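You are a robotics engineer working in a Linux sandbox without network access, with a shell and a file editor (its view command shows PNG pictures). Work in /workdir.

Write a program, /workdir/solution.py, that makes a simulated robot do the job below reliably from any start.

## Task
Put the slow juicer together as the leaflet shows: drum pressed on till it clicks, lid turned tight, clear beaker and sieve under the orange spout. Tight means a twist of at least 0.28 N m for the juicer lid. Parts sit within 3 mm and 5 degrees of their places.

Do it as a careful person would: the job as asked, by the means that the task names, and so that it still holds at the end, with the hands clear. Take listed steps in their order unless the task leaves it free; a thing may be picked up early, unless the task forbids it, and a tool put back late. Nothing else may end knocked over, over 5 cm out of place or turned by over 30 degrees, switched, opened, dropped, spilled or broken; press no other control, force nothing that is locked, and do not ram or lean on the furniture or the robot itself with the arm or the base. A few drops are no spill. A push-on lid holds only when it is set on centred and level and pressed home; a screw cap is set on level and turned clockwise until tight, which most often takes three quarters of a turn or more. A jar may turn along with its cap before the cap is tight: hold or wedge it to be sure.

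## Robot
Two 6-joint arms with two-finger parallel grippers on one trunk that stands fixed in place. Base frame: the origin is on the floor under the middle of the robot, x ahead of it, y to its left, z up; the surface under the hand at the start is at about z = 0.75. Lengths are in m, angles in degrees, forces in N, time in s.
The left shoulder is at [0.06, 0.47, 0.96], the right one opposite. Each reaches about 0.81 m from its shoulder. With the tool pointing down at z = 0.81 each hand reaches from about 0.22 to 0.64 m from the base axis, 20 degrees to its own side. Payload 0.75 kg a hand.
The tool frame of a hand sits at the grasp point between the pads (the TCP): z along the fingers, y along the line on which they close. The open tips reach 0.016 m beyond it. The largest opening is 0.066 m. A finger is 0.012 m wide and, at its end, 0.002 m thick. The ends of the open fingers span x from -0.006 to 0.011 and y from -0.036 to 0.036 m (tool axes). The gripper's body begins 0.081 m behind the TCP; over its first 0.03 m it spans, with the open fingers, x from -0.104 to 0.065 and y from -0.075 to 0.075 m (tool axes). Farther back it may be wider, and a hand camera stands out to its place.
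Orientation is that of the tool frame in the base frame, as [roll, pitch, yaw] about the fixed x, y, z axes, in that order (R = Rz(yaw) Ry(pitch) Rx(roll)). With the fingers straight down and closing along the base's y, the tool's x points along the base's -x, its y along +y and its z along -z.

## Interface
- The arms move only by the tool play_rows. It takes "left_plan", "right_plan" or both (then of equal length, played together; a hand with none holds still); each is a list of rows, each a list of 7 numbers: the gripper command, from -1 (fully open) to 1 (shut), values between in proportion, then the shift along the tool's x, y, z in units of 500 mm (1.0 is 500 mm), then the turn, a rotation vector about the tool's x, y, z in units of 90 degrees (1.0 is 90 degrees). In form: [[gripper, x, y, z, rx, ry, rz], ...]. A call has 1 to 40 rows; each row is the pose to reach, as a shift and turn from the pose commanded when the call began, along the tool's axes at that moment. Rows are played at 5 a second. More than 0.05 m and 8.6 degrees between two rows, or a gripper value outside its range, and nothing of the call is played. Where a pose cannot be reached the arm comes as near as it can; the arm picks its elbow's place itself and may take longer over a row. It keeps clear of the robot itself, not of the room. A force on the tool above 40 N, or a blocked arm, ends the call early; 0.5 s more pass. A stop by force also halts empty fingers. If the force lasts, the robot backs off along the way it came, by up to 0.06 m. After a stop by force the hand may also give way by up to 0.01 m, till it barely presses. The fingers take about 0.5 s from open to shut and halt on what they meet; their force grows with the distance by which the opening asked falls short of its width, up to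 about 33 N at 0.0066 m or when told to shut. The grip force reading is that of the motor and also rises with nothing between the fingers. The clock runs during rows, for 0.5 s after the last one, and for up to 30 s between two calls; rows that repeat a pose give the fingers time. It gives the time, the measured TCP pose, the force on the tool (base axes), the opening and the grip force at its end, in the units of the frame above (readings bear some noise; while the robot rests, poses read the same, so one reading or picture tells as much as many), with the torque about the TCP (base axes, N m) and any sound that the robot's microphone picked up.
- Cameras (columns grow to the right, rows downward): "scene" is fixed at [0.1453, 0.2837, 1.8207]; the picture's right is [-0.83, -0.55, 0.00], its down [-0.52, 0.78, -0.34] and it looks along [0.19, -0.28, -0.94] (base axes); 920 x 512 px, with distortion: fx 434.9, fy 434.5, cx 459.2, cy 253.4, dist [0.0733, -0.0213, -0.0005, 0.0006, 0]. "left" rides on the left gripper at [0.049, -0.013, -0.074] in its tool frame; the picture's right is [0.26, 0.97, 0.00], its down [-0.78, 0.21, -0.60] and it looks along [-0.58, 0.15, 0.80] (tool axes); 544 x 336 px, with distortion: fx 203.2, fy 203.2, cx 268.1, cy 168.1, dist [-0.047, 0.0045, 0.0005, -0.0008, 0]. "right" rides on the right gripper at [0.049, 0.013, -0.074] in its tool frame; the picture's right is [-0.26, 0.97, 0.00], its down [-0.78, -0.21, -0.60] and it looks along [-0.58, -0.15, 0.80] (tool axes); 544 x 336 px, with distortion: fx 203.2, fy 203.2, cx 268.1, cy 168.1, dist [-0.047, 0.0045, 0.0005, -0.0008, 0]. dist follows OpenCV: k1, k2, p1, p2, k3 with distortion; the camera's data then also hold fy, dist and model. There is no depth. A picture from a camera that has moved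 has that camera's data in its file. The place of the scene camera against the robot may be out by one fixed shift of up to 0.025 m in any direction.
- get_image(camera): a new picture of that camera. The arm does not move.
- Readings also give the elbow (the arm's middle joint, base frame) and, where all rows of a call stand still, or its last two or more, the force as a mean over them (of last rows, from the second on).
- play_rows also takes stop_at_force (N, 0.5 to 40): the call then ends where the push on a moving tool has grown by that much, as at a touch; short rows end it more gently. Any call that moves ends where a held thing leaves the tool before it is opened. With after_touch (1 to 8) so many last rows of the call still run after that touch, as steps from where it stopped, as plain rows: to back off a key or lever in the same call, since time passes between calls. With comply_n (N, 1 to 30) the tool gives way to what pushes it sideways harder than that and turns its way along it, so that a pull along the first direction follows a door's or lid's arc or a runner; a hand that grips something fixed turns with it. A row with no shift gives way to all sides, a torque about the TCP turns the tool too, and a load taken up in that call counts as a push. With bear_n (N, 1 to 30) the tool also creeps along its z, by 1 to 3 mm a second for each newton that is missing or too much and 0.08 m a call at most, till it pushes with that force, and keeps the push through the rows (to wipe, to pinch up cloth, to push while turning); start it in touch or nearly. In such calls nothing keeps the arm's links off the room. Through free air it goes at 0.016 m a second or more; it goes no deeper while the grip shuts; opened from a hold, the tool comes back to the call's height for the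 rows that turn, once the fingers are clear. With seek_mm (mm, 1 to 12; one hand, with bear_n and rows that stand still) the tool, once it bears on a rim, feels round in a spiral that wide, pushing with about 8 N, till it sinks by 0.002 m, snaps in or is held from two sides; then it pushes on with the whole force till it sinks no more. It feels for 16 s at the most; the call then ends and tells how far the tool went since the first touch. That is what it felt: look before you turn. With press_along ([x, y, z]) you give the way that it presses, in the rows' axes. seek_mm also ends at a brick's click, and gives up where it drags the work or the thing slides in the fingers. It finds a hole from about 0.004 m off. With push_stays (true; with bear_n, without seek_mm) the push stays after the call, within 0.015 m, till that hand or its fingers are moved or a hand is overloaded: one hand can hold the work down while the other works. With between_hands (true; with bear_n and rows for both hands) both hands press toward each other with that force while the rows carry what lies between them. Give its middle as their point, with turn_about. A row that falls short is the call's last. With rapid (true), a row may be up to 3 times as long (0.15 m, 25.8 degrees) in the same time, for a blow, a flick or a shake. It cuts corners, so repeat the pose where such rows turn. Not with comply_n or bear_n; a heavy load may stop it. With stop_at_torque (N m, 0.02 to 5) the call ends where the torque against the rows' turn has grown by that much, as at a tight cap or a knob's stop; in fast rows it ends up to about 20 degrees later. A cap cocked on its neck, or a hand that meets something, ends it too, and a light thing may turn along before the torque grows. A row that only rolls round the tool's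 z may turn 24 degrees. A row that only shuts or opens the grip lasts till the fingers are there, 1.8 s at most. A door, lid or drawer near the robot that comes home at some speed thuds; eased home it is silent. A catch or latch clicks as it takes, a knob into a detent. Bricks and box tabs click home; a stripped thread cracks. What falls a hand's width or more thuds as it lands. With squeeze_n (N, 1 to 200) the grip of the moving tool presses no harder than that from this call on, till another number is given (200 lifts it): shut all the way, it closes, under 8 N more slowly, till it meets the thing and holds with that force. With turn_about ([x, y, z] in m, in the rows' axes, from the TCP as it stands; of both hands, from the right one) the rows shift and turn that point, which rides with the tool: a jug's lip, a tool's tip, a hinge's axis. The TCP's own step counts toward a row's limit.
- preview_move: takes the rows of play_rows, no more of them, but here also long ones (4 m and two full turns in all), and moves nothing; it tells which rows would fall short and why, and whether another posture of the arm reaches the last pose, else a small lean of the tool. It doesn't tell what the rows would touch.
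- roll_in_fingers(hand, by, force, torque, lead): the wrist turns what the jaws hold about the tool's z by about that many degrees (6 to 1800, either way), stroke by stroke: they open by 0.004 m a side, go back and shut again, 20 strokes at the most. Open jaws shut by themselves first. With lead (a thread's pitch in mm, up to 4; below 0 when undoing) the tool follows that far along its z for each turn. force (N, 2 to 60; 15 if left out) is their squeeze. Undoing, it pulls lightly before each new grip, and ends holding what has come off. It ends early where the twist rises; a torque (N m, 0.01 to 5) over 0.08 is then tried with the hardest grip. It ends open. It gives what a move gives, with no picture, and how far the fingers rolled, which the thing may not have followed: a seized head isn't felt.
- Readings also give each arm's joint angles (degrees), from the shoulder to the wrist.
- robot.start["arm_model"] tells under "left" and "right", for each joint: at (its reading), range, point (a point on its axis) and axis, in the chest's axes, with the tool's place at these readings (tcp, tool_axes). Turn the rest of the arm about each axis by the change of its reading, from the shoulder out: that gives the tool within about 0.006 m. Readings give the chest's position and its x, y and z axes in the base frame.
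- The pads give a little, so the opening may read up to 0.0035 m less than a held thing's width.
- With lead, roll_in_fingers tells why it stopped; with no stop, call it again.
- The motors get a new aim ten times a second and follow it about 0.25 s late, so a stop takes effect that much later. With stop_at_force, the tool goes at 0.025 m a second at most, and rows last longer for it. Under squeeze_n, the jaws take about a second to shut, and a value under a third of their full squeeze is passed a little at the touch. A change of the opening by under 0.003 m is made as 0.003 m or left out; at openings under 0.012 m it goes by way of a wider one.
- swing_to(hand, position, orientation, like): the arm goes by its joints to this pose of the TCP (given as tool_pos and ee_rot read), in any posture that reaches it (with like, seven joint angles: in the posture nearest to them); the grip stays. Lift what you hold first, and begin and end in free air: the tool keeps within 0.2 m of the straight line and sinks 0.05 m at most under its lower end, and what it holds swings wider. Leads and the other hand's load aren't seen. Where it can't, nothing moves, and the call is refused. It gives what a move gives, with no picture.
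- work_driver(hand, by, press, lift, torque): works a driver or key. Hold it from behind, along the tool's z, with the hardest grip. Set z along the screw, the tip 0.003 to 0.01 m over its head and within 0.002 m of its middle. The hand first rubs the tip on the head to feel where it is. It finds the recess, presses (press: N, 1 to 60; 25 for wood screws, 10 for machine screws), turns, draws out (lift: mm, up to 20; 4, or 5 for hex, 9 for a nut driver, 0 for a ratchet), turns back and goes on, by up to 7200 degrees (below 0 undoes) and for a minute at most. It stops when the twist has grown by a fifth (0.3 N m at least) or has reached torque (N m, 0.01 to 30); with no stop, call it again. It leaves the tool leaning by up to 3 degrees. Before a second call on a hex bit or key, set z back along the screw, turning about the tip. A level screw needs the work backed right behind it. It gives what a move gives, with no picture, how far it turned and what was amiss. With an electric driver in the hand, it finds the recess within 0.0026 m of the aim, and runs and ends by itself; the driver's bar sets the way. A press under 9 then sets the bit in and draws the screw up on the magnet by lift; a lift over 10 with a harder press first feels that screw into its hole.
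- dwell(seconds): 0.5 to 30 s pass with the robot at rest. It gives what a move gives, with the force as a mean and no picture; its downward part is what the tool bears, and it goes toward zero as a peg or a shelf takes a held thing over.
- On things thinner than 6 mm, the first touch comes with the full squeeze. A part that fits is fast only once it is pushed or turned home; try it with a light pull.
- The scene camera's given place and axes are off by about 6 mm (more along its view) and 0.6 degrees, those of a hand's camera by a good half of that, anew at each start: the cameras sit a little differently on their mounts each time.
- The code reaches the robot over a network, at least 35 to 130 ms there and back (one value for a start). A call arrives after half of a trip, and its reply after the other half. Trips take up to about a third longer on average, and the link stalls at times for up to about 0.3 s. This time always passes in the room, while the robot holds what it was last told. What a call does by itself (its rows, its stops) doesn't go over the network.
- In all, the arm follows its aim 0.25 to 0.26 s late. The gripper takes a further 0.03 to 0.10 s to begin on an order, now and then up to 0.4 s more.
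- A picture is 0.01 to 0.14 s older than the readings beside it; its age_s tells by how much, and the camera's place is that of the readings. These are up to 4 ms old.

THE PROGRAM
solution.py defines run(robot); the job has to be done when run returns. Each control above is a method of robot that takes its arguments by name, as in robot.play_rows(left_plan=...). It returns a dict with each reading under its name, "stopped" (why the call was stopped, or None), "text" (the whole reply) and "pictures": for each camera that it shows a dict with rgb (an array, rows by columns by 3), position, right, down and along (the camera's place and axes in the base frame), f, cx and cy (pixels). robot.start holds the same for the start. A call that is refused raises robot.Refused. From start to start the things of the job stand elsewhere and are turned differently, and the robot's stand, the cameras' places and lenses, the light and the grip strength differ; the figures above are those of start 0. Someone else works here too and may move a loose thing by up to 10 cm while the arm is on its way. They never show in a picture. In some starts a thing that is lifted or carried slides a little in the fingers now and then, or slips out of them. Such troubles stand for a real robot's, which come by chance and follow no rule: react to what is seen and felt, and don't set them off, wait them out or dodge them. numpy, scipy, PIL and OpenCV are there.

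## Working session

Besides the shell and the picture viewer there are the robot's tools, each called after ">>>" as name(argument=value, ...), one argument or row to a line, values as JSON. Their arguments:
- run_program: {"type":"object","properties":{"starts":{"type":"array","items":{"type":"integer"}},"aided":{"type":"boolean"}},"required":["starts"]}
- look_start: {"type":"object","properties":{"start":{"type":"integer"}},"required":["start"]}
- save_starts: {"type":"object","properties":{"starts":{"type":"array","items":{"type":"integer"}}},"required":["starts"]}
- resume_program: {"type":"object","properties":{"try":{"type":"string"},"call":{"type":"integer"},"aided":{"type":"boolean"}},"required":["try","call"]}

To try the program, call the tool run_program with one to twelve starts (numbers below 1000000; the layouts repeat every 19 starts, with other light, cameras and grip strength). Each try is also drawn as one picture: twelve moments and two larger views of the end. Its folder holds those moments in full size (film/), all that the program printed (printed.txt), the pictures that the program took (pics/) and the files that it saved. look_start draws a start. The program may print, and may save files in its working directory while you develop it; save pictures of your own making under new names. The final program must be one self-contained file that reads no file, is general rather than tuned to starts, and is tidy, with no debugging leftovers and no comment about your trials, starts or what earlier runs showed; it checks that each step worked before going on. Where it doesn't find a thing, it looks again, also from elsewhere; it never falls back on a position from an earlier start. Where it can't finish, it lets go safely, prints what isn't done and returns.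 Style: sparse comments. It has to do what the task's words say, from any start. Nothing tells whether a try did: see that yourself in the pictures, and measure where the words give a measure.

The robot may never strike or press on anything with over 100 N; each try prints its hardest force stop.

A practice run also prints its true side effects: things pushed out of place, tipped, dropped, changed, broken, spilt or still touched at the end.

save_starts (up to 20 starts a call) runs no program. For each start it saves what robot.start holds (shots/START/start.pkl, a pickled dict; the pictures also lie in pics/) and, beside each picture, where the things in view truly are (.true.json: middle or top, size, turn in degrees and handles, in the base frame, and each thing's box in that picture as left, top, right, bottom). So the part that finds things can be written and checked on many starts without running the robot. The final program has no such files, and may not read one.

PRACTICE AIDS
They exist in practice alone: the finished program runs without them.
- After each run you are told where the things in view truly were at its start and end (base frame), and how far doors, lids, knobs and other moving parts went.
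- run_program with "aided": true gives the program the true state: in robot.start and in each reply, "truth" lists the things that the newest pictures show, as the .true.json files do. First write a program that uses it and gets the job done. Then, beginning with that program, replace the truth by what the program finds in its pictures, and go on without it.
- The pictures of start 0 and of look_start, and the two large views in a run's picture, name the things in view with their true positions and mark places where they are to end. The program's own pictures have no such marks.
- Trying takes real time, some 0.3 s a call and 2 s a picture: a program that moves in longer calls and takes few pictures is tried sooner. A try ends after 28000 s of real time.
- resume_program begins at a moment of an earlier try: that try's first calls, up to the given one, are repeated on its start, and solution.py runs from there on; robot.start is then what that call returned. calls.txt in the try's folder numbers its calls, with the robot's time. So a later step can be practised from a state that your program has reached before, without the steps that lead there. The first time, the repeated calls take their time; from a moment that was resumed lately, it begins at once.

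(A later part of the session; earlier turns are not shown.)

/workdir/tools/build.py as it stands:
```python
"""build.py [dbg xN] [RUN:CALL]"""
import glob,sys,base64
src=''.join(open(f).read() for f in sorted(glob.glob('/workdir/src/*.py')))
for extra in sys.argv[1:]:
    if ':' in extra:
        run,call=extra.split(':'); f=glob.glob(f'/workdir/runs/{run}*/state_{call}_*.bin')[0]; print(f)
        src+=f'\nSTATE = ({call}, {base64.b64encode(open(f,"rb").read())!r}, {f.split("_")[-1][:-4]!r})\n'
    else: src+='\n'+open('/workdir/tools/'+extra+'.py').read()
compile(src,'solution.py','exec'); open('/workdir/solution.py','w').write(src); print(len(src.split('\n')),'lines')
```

```bash
cd /workdir && grep -v "move [lr]" runs/018_start26/log.txt | cut -c1-170 | awk 'NR>20' | head -330
```

```text
[29]      play r pull [498.0, -100.1, 870.8] F [0.9, 2.4, -10.5] T [0.33, -0.1, 0.27] w 4.8
[30]    fit base 0.80 d0.2
[31]      play r pull [485.1, -105.2, 871.3] F [18.2, 9.2, -8.9] T [0.06, -0.11, 0.31] w 4.6
[32]    fit base 0.79 d1.1
[33]      play r pull [462.2, -108.1, 872.2] F [19.3, 7.6, -10.8] T [0.04, -0.05, 0.4] w 4.6
[34]    fit base 0.79 d3.5
[35]      play r pull [437.8, -106.8, 873.3] F [18.3, 3.8, -12.0] T [-0.08, -0.16, 0.36] w 4.2
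[36]    fit base 0.77 d1.4
[37]      play r pull [410.8, -100.0, 874.2] F [17.8, -0.3, -9.0] T [-0.13, -0.27, 0.26] w 3.8
[38]    fit base 0.76 d2.7
[39]      play r pull [380.1, -91.0, 875.0] F [17.7, 1.9, -10.3] T [-0.13, -0.22, 0.22] w 3.4
[40]    fit base 0.67 d5.1
[41]      play r pull [352.3, -84.2, 875.6] F [17.1, 1.3, -7.3] T [-0.09, -0.25, 0.2] w 3.2
[42]    fit base 0.68 d3.8
[43]      play r pull [348.5, -83.3, 875.6] F [14.2, 1.6, -7.9] T [-0.05, -0.12, 0.07] w 3.2
[44]    fit base 0.48 d1.6
[49]    fit base 0.91 d10.6
[49]    fit base 0.91 d10.6
[51]    fit base 0.90 d0.7
[51]    fit base 0.90 d0.7
[51]   base at [ 0.399 -0.095  0.75 ] -11.9 ([0.397, -0.092, 0.813], [0.75, 0.876], -102.0, 0)
[54]    fit base 0.82 d4.8
[54]    fit base 0.82 d4.8
[56]    fit base 0.75 d0.6
[56]    fit base 0.75 d0.6
[56]   base at [ 0.397 -0.092  0.75 ] -11.8 ([0.397, -0.092, 0.813], [0.75, 0.876], -102.0, 0)
[56] == [56] before clear beaker  cpu 13
[56]   choose clear beaker left [0.2, 20.0, 0.0, -50.0, -70.0]
[58]    fit clear  0.61 d1.0
[58]    fit clear  0.61 d1.0
[60]    fit clear  0.65 d0.3
[60]    fit clear  0.65 d0.3
[65]   held 56.2
[67]    fit clear  0.69 d0.9
[67]    fit clear  0.69 d0.9
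[69]    fit clear  0.71 d0.1; base 0.57 d0.5
[69]    fit clear  0.71 d0.1; base 0.55 d0.8
[69]     watch clear beaker belief [-4.0, 6.8, 36.0] 0.1 true [-3.7, 5.4, 36.0] 0 yaw -12.0
[73]    fit clear  0.67 d0.1; base 0.53 d0.8
[73]    fit clear  0.67 d0.1; base 0.52 d0.8
[73]     watch clear beaker belief [-0.6, -0.4, 10.4] 0.2 true [-0.3, -1.0, 10.0] 0 yaw -12.0
[76]   lowered clear beaker belief [-0.5, -0.6, 0.6] 0.2 true [-0.3, -1.0, 0.0] 0 yaw -12.0
[80]    fit clear  0.62 d0.7; base 0.59 d0.5
[80]    fit clear  0.62 d0.7; base 0.59 d0.3
[80]   SEATED clear beaker belief [-0.0, -0.2, 0.1] 0.2 true [-0.3, -1.0, 0.0] 0 yaw -13.0
[80] == [80] before black beaker  cpu 15
[81]   choose black beaker right [0.0, 20.0, 0.0, 0.0, 50.0]
[83]    fit black  0.80 d2.7
[83]    fit black  0.81 d2.7
[85]    fit black  0.81 d0.7
[85]    fit black  0.81 d0.8
[88]   held 57.8
[90]    fit black  0.79 d0.8
[90]    fit black  0.79 d0.8
[92]    fit black  0.80 d0.3; base 0.83 d0.3
[92]    fit black  0.80 d0.4; base 0.83 d0.3
[92]     watch black beaker belief [-4.5, -9.4, 35.5] 0.5 true [-4.4, -10.2, 34.0] 1 yaw 57.0
[96]    fit black  0.81 d0.1; base 0.76 d0.4
[96]    fit black  0.81 d0.1; base 0.76 d0.4
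[96]     watch black beaker belief [0.4, 0.7, 9.7] 0.1 true [0.5, 0.1, 9.0] 0 yaw 57.0
[99]   lowered black beaker belief [0.3, 1.1, 0.7] 0.5 true [-0.6, 0.8, 0.0] 0 yaw 57.0
[103]    fit black  0.81 d1.4; base 0.82 d0.3; clear  0.29 d0.3
[103]    fit black  0.81 d1.7; base 0.82 d0.3; clear  0.29 d0.3
[103]   SEATED black beaker belief [-0.6, -0.2, 0.9] 0.7 true [-0.6, 0.8, 0.0] 0 yaw 57.0
[103] == [103] before sieve  cpu 17
[104]   choose sieve left [2.8, 20.0, 0.0, -10.0, -70.0]
[106]    fit sieve 0.80 d1.3
[106]    fit sieve 0.80 d1.3
[108]    fit sieve 0.03 d0.5
[108]    fit sieve 0.11 d21.0
[108] Sieve: it is not where it was; trying again.
[111]    fit left t 0.67 d0.9
[113]    fit left t 0.68 d0.5
[115]    fit left t 0.64 d0.4
[115]   survey: missing []
[115]   choose sieve left [2.9, 20.0, 0.0, 10.0, -70.0]
[117]    fit sieve 0.77 d2.0
[117]    fit sieve 0.77 d2.0
[119]    fit sieve 0.83 d0.5
[119]    fit sieve 0.83 d0.5
[124]   held 56.0
[126]    fit sieve 0.81 d1.2
[126]    fit sieve 0.81 d1.3
[128]    fit sieve 0.32 d1.1; base 0.69 d0.4; clear  0.51 d0.9; black  0.22 d0.5
[128]    fit sieve 0.87 d5.1; base 0.69 d0.4; clear  0.52 d0.9; black  0.22 d0.5
[128]     watch sieve belief [-4.0, 6.9, 46.2] 0.7 true [-4.0, 6.4, 46.0] 1 yaw -73.0
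[130]    fit sieve 0.88 d0.0; base 0.66 d0.2; clear  0.51 d0.1; black  0.09 d0.3
[130]    fit sieve 0.89 d0.1; base 0.66 d0.2; clear  0.51 d0.1; black  0.09 d0.3
[130]     watch sieve belief [1.8, 1.9, 30.4] 0.3 true [1.2, 1.3, 31.0] 1 yaw -73.0
[134]    fit sieve 0.88 d0.0; base 0.65 d0.1; clear  0.57 d0.3
[134]    fit sieve 0.88 d0.0; base 0.65 d0.1; clear  0.57 d0.3
[134]     watch sieve belief [-0.3, 1.3, 15.6] 0.3 true [-0.8, 0.9, 16.0] 1 yaw -74.0
[137]   lowered sieve belief [1.2, -1.4, -0.5] 0.5 true [0.9, -1.8, 0.0] 0 yaw -74.0
[141]    fit sieve 0.83 d1.4; base 0.68 d0.4; clear  0.54 d0.4; black  0.49 d0.5
[141]    fit sieve 0.83 d1.5; base 0.68 d0.4; clear  0.54 d0.4; black  0.50 d0.5
[141]   SEATED sieve belief [0.9, -0.8, -0.3] 0.1 true [0.9, -1.8, 0.0] 0 yaw -73.0
[141] == [141] before drum  cpu 21
[141]   choose drum left [0.5, 25.0, 1.0, -34.0, -40.0]
[143]    fit drum 0.60 d2.9
[143]    fit drum 0.60 d2.9
[145]    fit drum 0.60 d0.3
[145]    fit drum 0.60 d0.3
[148]   held 2.4
[150]    fit drum 0.60 d2.7
[150]    fit drum 0.61 d2.8
[152]    fit drum 0.67 d0.4; base 0.57 d0.4; black  0.35 d0.4; sieve 0.62 d0.3
[152]    fit drum 0.67 d0.5; base 0.57 d0.3; black  0.35 d0.4; sieve 0.62 d0.3
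[152]     watch drum belief [-8.9, -0.4, 56.2] 0.4 true [-9.2, 0.1, 56.0] 0 yaw 0.0
[154]    fit drum 0.65 d0.1; base 0.54 d0.6; black  0.34 d0.6; sieve 0.64 d0.6
[154]    fit drum 0.65 d0.2; base 0.54 d0.6; black  0.34 d0.6; sieve 0.64 d0.6
[154]     watch drum belief [-1.1, -0.8, 35.8] 0.1 true [-1.0, -0.2, 35.0] 0 yaw 0.0
[158]    fit drum 0.63 d0.5; base 0.52 d0.3; black  0.40 d0.3; sieve 0.72 d0.4
[158]    fit drum 0.64 d0.5; base 0.52 d0.3; black  0.40 d0.3; sieve 0.72 d0.4
[158]     watch drum belief [-0.0, 0.2, 12.4] 0.3 true [-0.2, 1.0, 12.0] 1 yaw 0.0
[162]   lowered drum belief [0.5, -0.6, 0.8] 0.3 true [0.0, -0.0, 1.0] 0 yaw 0.0
[166]    fit drum 0.65 d1.0; base 0.64 d0.3; black  0.72 d0.3; sieve 0.79 d0.4
[166]    fit drum 0.65 d1.1; base 0.64 d0.3; black  0.72 d0.3; sieve 0.79 d0.4
[166]   SEATED drum belief [0.1, -0.3, 0.8] 0.2 true [0.0, -0.0, 1.0] 0 yaw 0.0
[169]    fit base 0.67 d1.0; clear  0.33 d1.8; black  0.36 d0.7; sieve 0.59 d2.0; drum 0.71 d1.1
[173]      play r push [400.4, -88.5, 905.0] F [2.6, 3.4, 14.8] T [-0.09, 0.13, 0.01] w 65.2
[174]      play r push [400.2, -89.0, 904.6] F [-2.4, -2.9, 16.3] T [0.11, -0.05, 0.0] w 65.0
[175]      play r push [400.3, -88.9, 904.4] F [2.7, 2.7, 22.9] T [-0.08, 0.11, 0.04] w 64.8
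[176]    call 176 says None | heard: snap
[176]      play r push [400.1, -88.5, 902.9] F [3.6, 3.6, 26.3] T [-0.11, 0.11, -0.06] w 64.6
[177] == [177] before seal  cpu 24
[178]   choose seal left [2.3, 25.0, 0.0, -10.0, -60.0]
[180]    fit seal 0.92 d0.4
[180]    fit seal 0.92 d0.4
[182]    fit seal 0.91 d0.8
[182]    fit seal 0.91 d0.9
[189]   held 27.2
[191]    fit seal 0.49 d2.1
[191]    fit seal 0.51 d4.2
[193]    fit seal 0.53 d0.3; base 0.70 d0.5; black  0.62 d0.9; sieve 0.83 d0.8; drum 0.61 d0.5
[193]    fit seal 0.59 d1.3; base 0.70 d0.5; black  0.62 d1.0; sieve 0.83 d0.8; drum 0.61 d0.5
[193]     watch seal belief [-2.9, 7.2, 63.6] 7.1 true [-4.6, 7.2, 64.0] 2 yaw -41.0
[195]    fit seal 0.57 d0.4; base 0.73 d0.3; black  0.75 d0.4; sieve 0.78 d0.2; drum 0.64 d0.4
[195]    fit seal 0.55 d1.9; base 0.73 d0.3; black  0.75 d0.4; sieve 0.78 d0.2; drum 0.64 d0.4
[195]     watch seal belief [0.1, 0.5, 41.8] 0.3 true [-2.2, 0.6, 42.0] 6 yaw -40.0
[198]    fit seal 0.55 d0.3; base 0.72 d0.4; black  0.75 d0.5; sieve 0.66 d0.3; drum 0.62 d0.3
[198]    fit seal 0.56 d2.4; base 0.71 d0.4; black  0.74 d0.5; sieve 0.66 d0.4; drum 0.62 d0.3
[198]     watch seal belief [-0.2, 0.5, 29.4] 0.3 true [-2.2, 0.6, 29.0] 6 yaw -40.0
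[204]    fit seal 0.53 d0.4; base 0.73 d0.4; clear  0.01 d0.3; black  0.73 d0.3; sieve 0.68 d0.3; drum 0.63 d0.3
[204]    fit seal 0.55 d1.9; base 0.73 d0.4; clear  0.01 d0.3; black  0.73 d0.3; sieve 0.68 d0.3; drum 0.64 d0.3
[204]     watch seal belief [0.8, 0.0, 21.2] 0.4 true [-2.2, 0.6, 21.0] 6 yaw -40.0
[204]   lowered seal belief [0.8, 0.0, 21.2] 0.4 true [-2.2, 0.6, 21.0] 6 yaw -40.0
[208]    fit seal 0.75 d0.5; base 0.81 d0.5; black  0.74 d0.4; sieve 0.73 d0.5; drum 0.66 d0.4
[208]    fit seal 0.76 d0.6; base 0.82 d0.5; black  0.74 d0.4; sieve 0.73 d0.5; drum 0.66 d0.4
[208]   SEATED seal belief [0.0, -0.1, -0.1] 0.3 true [0.2, -1.0, -0.0] 0 yaw -39.0
[208] == [208] before cage  cpu 27
[208]   choose cage left [4.7, 30.0, -1.0, -30.0, -70.0]
[210]    fit cage 0.76 d1.0
[210]    fit cage 0.76 d1.0
[212]    fit cage 0.74 d0.5
[212]    fit cage 0.74 d0.5
[219]   held 3.2
[221]    fit cage 0.67 d1.7
[221]    fit cage 0.67 d1.7
[223]    fit cage 0.69 d2.6; base 0.78 d0.5; black  0.70 d0.5; drum 0.51 d0.4; seal 0.75 d0.4
[223]    fit cage 0.69 d3.1; base 0.77 d0.5; black  0.69 d0.6; drum 0.51 d0.4; seal 0.76 d0.3
[223]     watch cage belief [-6.6, 5.3, 73.2] 2.5 true [-7.3, 5.6, 71.0] 3 yaw -32.0
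[225]    fit cage 0.72 d0.4; base 0.78 d0.3; black  0.76 d0.3; drum 0.53 d0.3; seal 0.70 d0.3
[225]    fit cage 0.72 d0.5; base 0.77 d0.3; black  0.76 d0.3; drum 0.54 d0.3; seal 0.72 d0.3
[225]     watch cage belief [1.1, 2.1, 52.8] 0.1 true [0.8, 1.2, 53.0] 0 yaw -31.0
[232]    fit cage 0.63 d0.2; base 0.82 d0.6; black  0.73 d0.6; sieve 0.37 d0.5; drum 0.67 d0.6; seal 0.80 d0.6
[232]    fit cage 0.63 d0.2; base 0.82 d0.6; black  0.73 d0.7; sieve 0.37 d0.5; drum 0.67 d0.6; seal 0.80 d0.6
[232]     watch cage belief [-1.4, 1.6, 10.9] 0.4 true [-1.2, 0.8, 11.0] 0 yaw -32.0
[236]    fit cage 0.63 d0.3; base 0.75 d0.3; black  0.76 d0.2; sieve 0.21 d0.3; drum 0.69 d0.2; seal 0.73 d0.3
[236]    fit cage 0.64 d0.4; base 0.75 d0.3; black  0.76 d0.2; sieve 0.21 d0.3; drum 0.69 d0.2; seal 0.74 d0.3
[236]     watch cage belief [1.7, -1.7, 4.0] 0.6 true [1.4, -1.7, 4.0] 1 yaw -32.0
[240]   lowered cage belief [-0.0, -0.2, 3.4] 0.0 true [-1.0, -0.2, 3.0] 0 yaw -32.0
[244]    fit cage 0.73 d0.7; base 0.82 d0.6; black  0.72 d0.6; sieve 0.20 d0.5; drum 0.68 d0.5; seal 0.65 d0.5
[244]    fit cage 0.73 d0.7; base 0.83 d0.6; black  0.72 d0.6; sieve 0.20 d0.5; drum 0.68 d0.5; seal 0.66 d0.5
[244]   SEATED cage belief [-0.5, -0.1, -0.0] 0.2 true [-1.0, -0.2, -0.0] 0 yaw -32.0
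[244] == [244] before strainer  cpu 32
[245]   choose strainer right [4.6, 20.0, -1.0, 10.0, 50.0]
[247]    fit strain 0.88 d0.9
[247]    fit strain 0.88 d0.9
[249]    fit strain 0.83 d0.5
[249]    fit strain 0.83 d0.5
[252]   held 2.8
[254]    fit strain 0.77 d1.2
[254]    fit strain 0.77 d1.2
[256]    fit strain 0.78 d0.3; base 0.75 d1.0; drum 0.64 d0.9; seal 0.88 d0.9; cage 0.70 d0.9
[256]    fit strain 0.78 d0.4; base 0.75 d1.0; drum 0.65 d0.9; seal 0.89 d0.9; cage 0.71 d0.9
[256]     watch strainer belief [-5.8, -6.9, 84.4] 0.3 true [-6.6, -7.5, 84.0] 0 yaw 49.0
[258]    fit strain 0.79 d0.1; base 0.70 d0.5; clear  0.03 d0.6; sieve 0.08 d0.6; drum 0.69 d0.4; seal 0.88 d0.4; cage 0.75 d0.4
[258]    fit strain 0.79 d0.1; base 0.71 d0.5; clear  0.03 d0.6; sieve 0.06 d0.6; drum 0.69 d0.4; seal 0.88 d0.4; cage 0.75 d0.4
[258]     watch strainer belief [-1.4, -0.9, 61.6] 0.3 true [-2.0, -0.4, 62.0] 0 yaw 49.0
[266]    fit strain 0.75 d0.1; base 0.76 d0.5; drum 0.67 d0.5; cage 0.74 d0.5
[266]    fit strain 0.75 d0.3; base 0.76 d0.5; drum 0.67 d0.5; cage 0.74 d0.6
[266]     watch strainer belief [-0.8, -1.4, 14.2] 0.2 true [-1.7, -1.4, 14.0] 0 yaw 49.0
[272]    fit strain 0.76 d0.1; base 0.75 d0.4; drum 0.70 d0.3; seal 0.14 d0.3; cage 0.72 d0.3
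[272]    fit strain 0.76 d0.2; base 0.74 d0.4; drum 0.70 d0.3; seal 0.12 d0.3; cage 0.72 d0.3
[272]     watch strainer belief [-0.2, 0.2, 2.6] 0.3 true [0.0, -0.0, 3.0] 0 yaw 49.0
[272]   lowered strainer belief [-0.2, 0.2, 2.6] 0.3 true [0.0, -0.0, 3.0] 0 yaw 49.0
[276]    fit strain 0.77 d0.9; base 0.76 d0.2; drum 0.67 d0.2; seal 0.68 d0.2; cage 0.77 d0.3
[276]    fit strain 0.77 d1.0; base 0.76 d0.2; drum 0.67 d0.3; seal 0.68 d0.2; cage 0.77 d0.3
[276]   SEATED strainer belief [-0.8, 0.2, 0.2] 0.2 true [-1.2, 0.8, -0.0] 0 yaw 49.0
[276] == [276] before auger  cpu 36
[276]   choose auger right [3.8, 20.0, 0.0, 20.0, 50.0]
[278]    fit auger 0.75 d1.3
[278]    fit auger 0.75 d1.4
[280]    fit auger 0.75 d0.6
[280]    fit auger 0.76 d0.8
[283]   held 12.8
[285]    fit auger 0.70 d1.3
[285]    fit auger 0.72 d5.1
[287]    fit auger 0.72 d0.9; base 0.74 d0.5; clear  0.48 d0.5; sieve 0.69 d0.5; drum 0.64 d0.4; seal 0.71 d0.4; cage 0.83 d0.5; strain 0.72 d0.5
[287]    fit auger 0.73 d1.7; base 0.72 d0.4; clear  0.47 d0.5; sieve 0.69 d0.5; drum 0.64 d0.4; seal 0.72 d0.4; cage 0.83 d0.4; strain 0.73 d0.4
[287]     watch auger belief [-3.9, -7.9, 84.7] 0.4 true [-5.2, -9.3, 85.0] 1 yaw 41.0
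[289]    fit auger 0.74 d0.5; base 0.74 d0.6; clear  0.48 d0.6; sieve 0.72 d0.5; drum 0.66 d0.5; seal 0.74 d0.5; cage 0.83 d0.5; strain 0.73 d0.6
[289]    fit auger 0.74 d0.8; base 0.74 d0.6; clear  0.48 d0.6; sieve 0.72 d0.5; drum 0.66 d0.5; seal 0.74 d0.5; cage 0.83 d0.5; strain 0.73 d0.6
[289]     watch auger belief [0.9, -1.5, 63.0] 0.3 true [-0.6, -2.2, 63.0] 1 yaw 41.0
[297]    fit auger 0.70 d0.8; base 0.67 d0.4; clear  0.42 d0.4; sieve 0.74 d0.4; drum 0.70 d0.3; seal 0.19 d0.3; cage 0.72 d0.2; strain 0.80 d0.3
[297]    fit auger 0.73 d2.0; base 0.67 d0.4; clear  0.42 d0.4; sieve 0.74 d0.4; drum 0.70 d0.3; seal 0.27 d0.3; cage 0.72 d0.2; strain 0.80 d0.2
[297]     watch auger belief [0.6, 1.6, 16.9] 1.0 true [0.0, -0.0, 17.0] 1 yaw 41.0
[303]   lowered auger belief [0.9, 1.2, 0.2] 0.5 true [0.0, -0.0, -0.0] 1 yaw 41.0
[307]    fit auger 0.70 d1.6; base 0.74 d0.4; clear  0.44 d0.2; sieve 0.75 d0.2; drum 0.69 d0.4; seal 0.01 d0.4; cage 0.72 d0.4; strain 0.85 d0.4
[307]    fit auger 0.72 d1.9; base 0.72 d0.3; clear  0.44 d0.2; sieve 0.74 d0.2; drum 0.69 d0.4; seal 0.01 d0.4; cage 0.72 d0.4; strain 0.85 d0.4
[307]   SEATED auger belief [1.2, 0.1, -0.0] 0.2 true [0.0, -0.0, -0.0] 0 yaw 41.0
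[307] == [307] before lid  cpu 41
[307]   choose lid right [0.2, 35.0, 0.0, 50.0, 50.0]
[309]    fit lid 0.71 d0.8
[309]    fit lid 0.71 d0.8
[311]    fit lid 0.66 d0.9
[311]    fit lid 0.66 d1.0
[316]   held 44.8
[317]    call 317 says stopped in row 8 (right hand): the held thing left the tool; the commanded pose is now the measured one | stopped in row 8 (right hand): the held t
[317] Lid: it slipped out of the fingers; trying again.
[322]    fit right  0.70 d1.8
[324]    fit right  0.67 d0.6
[326]    fit right  0.59 d0.6
[326]   survey: missing []
[326]   choose lid right [0.2, 35.0, 0.0, -10.0, 50.0]
[328]    fit lid 0.66 d0.4
[328]    fit lid 0.66 d0.4
[330]    fit lid 0.65 d0.4
[330]    fit lid 0.65 d0.5
[336]   held 44.8
[338]    fit lid 0.64 d1.5
[338]    fit lid 0.64 d1.5
[340]    fit lid 0.57 d0.2; base 0.05 d0.3; clear  0.18 d0.5; sieve 0.53 d0.4; drum 0.49 d0.1; cage 0.50 d0.1; strain 0.43 d0.1; auger 0.30 d0.2
[340]    fit lid 0.57 d0.2; base 0.05 d0.3; clear  0.18 d0.5; sieve 0.54 d0.4; drum 0.49 d0.1; cage 0.50 d0.1; strain 0.44 d0.1; auger 0.30 d0.2
[340]     watch lid belief [-4.5, -11.2, 68.5] 0.1 true [-5.7, -11.4, 69.0] 0 yaw 68.0
[342]    fit lid 0.57 d0.1; base 0.02 d0.2; clear  0.24 d0.3; sieve 0.53 d0.3; drum 0.49 d0.1; cage 0.43 d0.1; strain 0.42 d0.1; auger 0.33 d0.2
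[342]    fit lid 0.57 d0.1; base 0.02 d0.2; clear  0.24 d0.3; sieve 0.53 d0.3; drum 0.49 d0.1; cage 0.43 d0.1; strain 0.42 d0.1; auger 0.33 d0.2
[342]     watch lid belief [-1.7, -1.0, 48.6] 0.5 true [-2.9, -0.6, 49.0] 1 yaw 68.0
[350]    fit lid 0.59 d0.0; base 0.40 d0.2; clear  0.27 d0.3; sieve 0.41 d0.3; drum 0.50 d0.2; cage 0.47 d0.3; strain 0.30 d0.2; auger 0.24 d0.2
[350]    fit lid 0.59 d0.1; base 0.40 d0.2; clear  0.27 d0.3; sieve 0.40 d0.3; drum 0.50 d0.2; cage 0.47 d0.3; strain 0.30 d0.2; auger 0.24 d0.2
[350]     watch lid belief [-1.5, -0.3, 13.5] 0.4 true [-2.0, -0.4, 14.0] 0 yaw 68.0
[356]   lowered lid belief [0.5, 0.5, 2.3] 0.3 true [0.0, -0.0, 3.0] 0 yaw 68.0
[357]      play r screw [393.4, -94.3, 969.4] F [2.5, 0.3, -2.7] T [0.23, 0.39, 0.05] w 44.8
[358]      play r screw [393.7, -93.7, 969.1] F [-3.8, -6.7, -0.8] T [0.33, -0.14, 0.12] w 44.8
[359]      play r screw [393.3, -93.2, 968.9] F [-2.6, -6.3, -1.3] T [0.28, -0.14, 0.15] w 44.8
[360]      play r screw [392.9, -92.9, 968.3] F [-3.8, -6.4, -0.3] T [0.03, 0.12, 0.1] w 44.8
[361]      play r screw [392.8, -92.4, 968.0] F [-3.4, -7.7, 0.1] T [0.15, 0.04, 0.13] w 44.8
[362]      play r screw [392.7, -91.9, 968.0] F [-3.6, -7.7, -0.2] T [-0.2, -0.08, 0.11] w 44.8
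[365]    fit lid 0.54 d1.0; base 0.34 d0.9; drum 0.38 d0.8; cage 0.39 d0.8; strain 0.25 d0.9; auger 0.11 d0.8
[367]   held 44.8
[368]      play r screw [396.4, -95.2, 969.4] F [6.9, 5.8, 0.2] T [-0.19, 0.48, 0.11] w 44.8
[369]      play r screw [396.0, -95.2, 969.1] F [8.1, 6.2, -0.1] T [-0.17, 0.57, 0.15] w 44.8
[370]      play r screw [395.5, -95.0, 968.8] F [7.7, 5.6, 0.6] T [-0.12, 0.57, 0.17] w 44.8
[371]      play r screw [395.0, -94.5, 968.5] F [8.2, 5.4, 0.3] T [-0.09, 0.66, 0.26] w 44.8
[372]      play r screw [394.3, -94.6, 968.4] F [6.4, 4.8, 0.0] T [0.49, 0.39, 0.27] w 44.8
[373]      play r screw [394.6, -94.2, 968.1] F [3.8, 0.4, 2.5] T [-0.01, 0.46, 0.36] w 44.8
[374]      play r screw [394.9, -92.8, 968.0] F [0.6, -4.7, 0.4] T [0.34, 0.18, 1.19] w 44.8
[375]      play r screw [393.8, -93.6, 967.8] F [-3.8, -8.0, 1.4] T [0.16, 0.08, 0.8] w 45.2
[376] The lid is tight: 1.02 N m after 105 degrees.
[380]    fit lid 0.60 d0.9; base 0.47 d0.3; clear  0.36 d0.5; sieve 0.63 d0.4; drum 0.39 d0.2; cage 0.37 d0.2; strain 0.26 d0.2; auger 0.22 d0.1
[380]    fit lid 0.61 d1.3; base 0.51 d0.8; clear  0.37 d0.7; sieve 0.64 d0.6; drum 0.39 d0.7; cage 0.39 d0.7; strain 0.25 d0.7; auger 0.23 d0.5
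[380]   SEATED lid belief [0.6, 0.7, -0.6] 0.5 true [0.0, -0.0, 0.0] 0 yaw -22.0
[380] == [380] before feed cone  cpu 48
[380]   choose feed cone right [0.3, 25.0, 0.0, -20.0, 50.0]
[382]    fit feed c 0.92 d1.6
[382]    fit feed c 0.92 d1.6
[384]    fit feed c 0.85 d0.2
[384]    fit feed c 0.85 d0.3
[388]   held 59.8
[390]    fit feed c 0.79 d0.8
[390]    fit feed c 0.79 d0.9
[392]    fit feed c 0.72 d0.2; base 0.70 d0.7; clear  0.36 d0.6; sieve 0.57 d0.5; drum 0.46 d0.7; cage 0.49 d0.7; strain 0.40 d0.7; auger 0.43 d0.7; lid 0.64 d0.8
[392]    fit feed c 0.72 d0.2; base 0.69 d0.7; clear  0.36 d0.6; sieve 0.57 d0.6; drum 0.46 d0.7; cage 0.49 d0.7; strain 0.40 d0.7; auger 0.42 d0.7; lid 0.63 d0.8
[392]     watch feed cone belief [-5.6, -6.9, 43.2] 0.7 true [-5.6, -7.3, 44.0] 0 yaw 81.0
[396]    fit feed c 0.73 d0.0; base 0.62 d1.2; clear  0.29 d1.2; sieve 0.57 d1.1; drum 0.44 d1.0; seal 0.01 d1.0; cage 0.52 d1.0; strain 0.40 d0.9; auger 0.36 d0.9; lid 0
[396]    fit feed c 0.73 d0.0; base 0.62 d1.2; clear  0.27 d1.2; sieve 0.58 d1.0; drum 0.45 d1.0; seal 0.01 d1.0; cage 0.53 d1.0; strain 0.40 d0.9; auger 0.37 d0.9; lid 0
[396]     watch feed cone belief [1.2, -0.0, 17.2] 0.3 true [1.0, 0.2, 18.0] 0 yaw 81.0
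[403]   lowered feed cone belief [-0.2, 0.6, -1.1] 0.4 true [0.0, -0.0, -0.0] 0 yaw 81.0
[407]    fit feed c 0.78 d0.8; base 0.61 d0.5; clear  0.37 d0.6; sieve 0.65 d0.5; drum 0.47 d0.3; seal 0.08 d0.4; cage 0.49 d0.4; strain 0.33 d0.4; auger 0.27 d0.3; lid 0
[407]    fit feed c 0.78 d0.8; base 0.63 d0.5; clear  0.37 d0.6; sieve 0.65 d0.6; drum 0.46 d0.4; seal 0.07 d0.4; cage 0.49 d0.4; strain 0.33 d0.4; auger 0.27 d0.3; lid 0
[407]   SEATED feed cone belief [-0.4, -0.0, -0.3] 0.4 true [0.0, -0.0, -0.0] 0 yaw 81.0
[407] == [407] before pusher  cpu 53
[407]   choose pusher right [5.9, 30.0, 0.0, -30.0, 50.0]
[409]    fit pusher 0.83 d1.3
[409]    fit pusher 0.83 d1.3
[411]    fit pusher 0.80 d1.1
[411]    fit pusher 0.81 d1.1
[414]   held 26.4
[416]    fit pusher 0.76 d1.4
[416]    fit pusher 0.76 d1.5
[418]    fit pusher 0.66 d0.7; base 0.01 d0.6; clear  0.18 d0.9; sieve 0.67 d0.8; drum 0.34 d0.4; cage 0.31 d0.4; strain 0.61 d0.4; auger 0.51 d0.4; lid 0.34 d0.3; feed c
[418]    fit pusher 0.75 d3.2; base 0.02 d0.7; clear  0.18 d1.0; sieve 0.68 d0.9; drum 0.34 d0.5; cage 0.31 d0.5; strain 0.60 d0.4; auger 0.50 d0.4; lid 0.34 d0.4; feed c
[418]     watch pusher belief [-4.6, -6.7, 84.3] 1.8 true [-4.8, -6.1, 83.0] 1 yaw 84.0
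[420]    fit pusher 0.77 d0.1; base 0.07 d1.1; clear  0.05 d1.1; sieve 0.67 d1.0; drum 0.07 d1.0; cage 0.05 d1.0; strain 0.63 d1.0; auger 0.29 d1.0; lid 0.34 d1.0; feed c
[420]    fit pusher 0.77 d0.1; base 0.07 d1.1; clear  0.05 d1.1; sieve 0.67 d1.0; drum 0.06 d1.0; cage 0.05 d1.0; strain 0.63 d1.0; auger 0.29 d1.0; lid 0.34 d1.0; feed c
[420]     watch pusher belief [0.6, -1.5, 64.7] 0.2 true [-0.6, -2.2, 64.0] 1 yaw 84.0
[426]    fit pusher 0.78 d0.2; base 0.00 d1.4; clear  0.19 d1.8; sieve 0.75 d1.7; drum 0.21 d1.2; cage 0.33 d1.2; strain 0.53 d1.2; auger 0.16 d1.2; lid 0.66 d1.1; feed c
[426]    fit pusher 0.78 d0.2; base 0.00 d1.4; clear  0.19 d1.7; sieve 0.75 d1.6; drum 0.21 d1.2; cage 0.35 d1.2; strain 0.53 d1.2; auger 0.16 d1.1; lid 0.66 d1.1; feed c
[426]     watch pusher belief [0.1, 0.3, 42.1] 0.2 true [0.0, -0.0, 41.0] 1 yaw 84.0
[432]   lowered pusher belief [1.6, 1.7, 0.6] 0.4 true [1.0, 0.2, -0.0] 0 yaw 84.0
[436]    fit pusher 0.61 d1.3; base 0.56 d0.7; clear  0.38 d0.6; sieve 0.62 d0.6; drum 0.53 d0.6; cage 0.56 d0.6; strain 0.34 d0.6; auger 0.31 d0.6; lid 0.73 d0.6; feed c
[436]    fit pusher 0.60 d1.9; base 0.55 d0.8; clear  0.40 d0.7; sieve 0.61 d0.7; drum 0.54 d0.7; cage 0.56 d0.7; strain 0.35 d0.7; auger 0.30 d0.6; lid 0.73 d0.6; feed c
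[436]   SEATED pusher belief [0.7, 0.7, -0.0] 0.5 true [0.0, -0.0, -0.0] 0 yaw 84.0
[437] The juicer is put together.
```

```bash
cd /workdir && cp -r src /workdir/src_v018 && python3 tools/build.py dbg
```

```text
1497 lines
```

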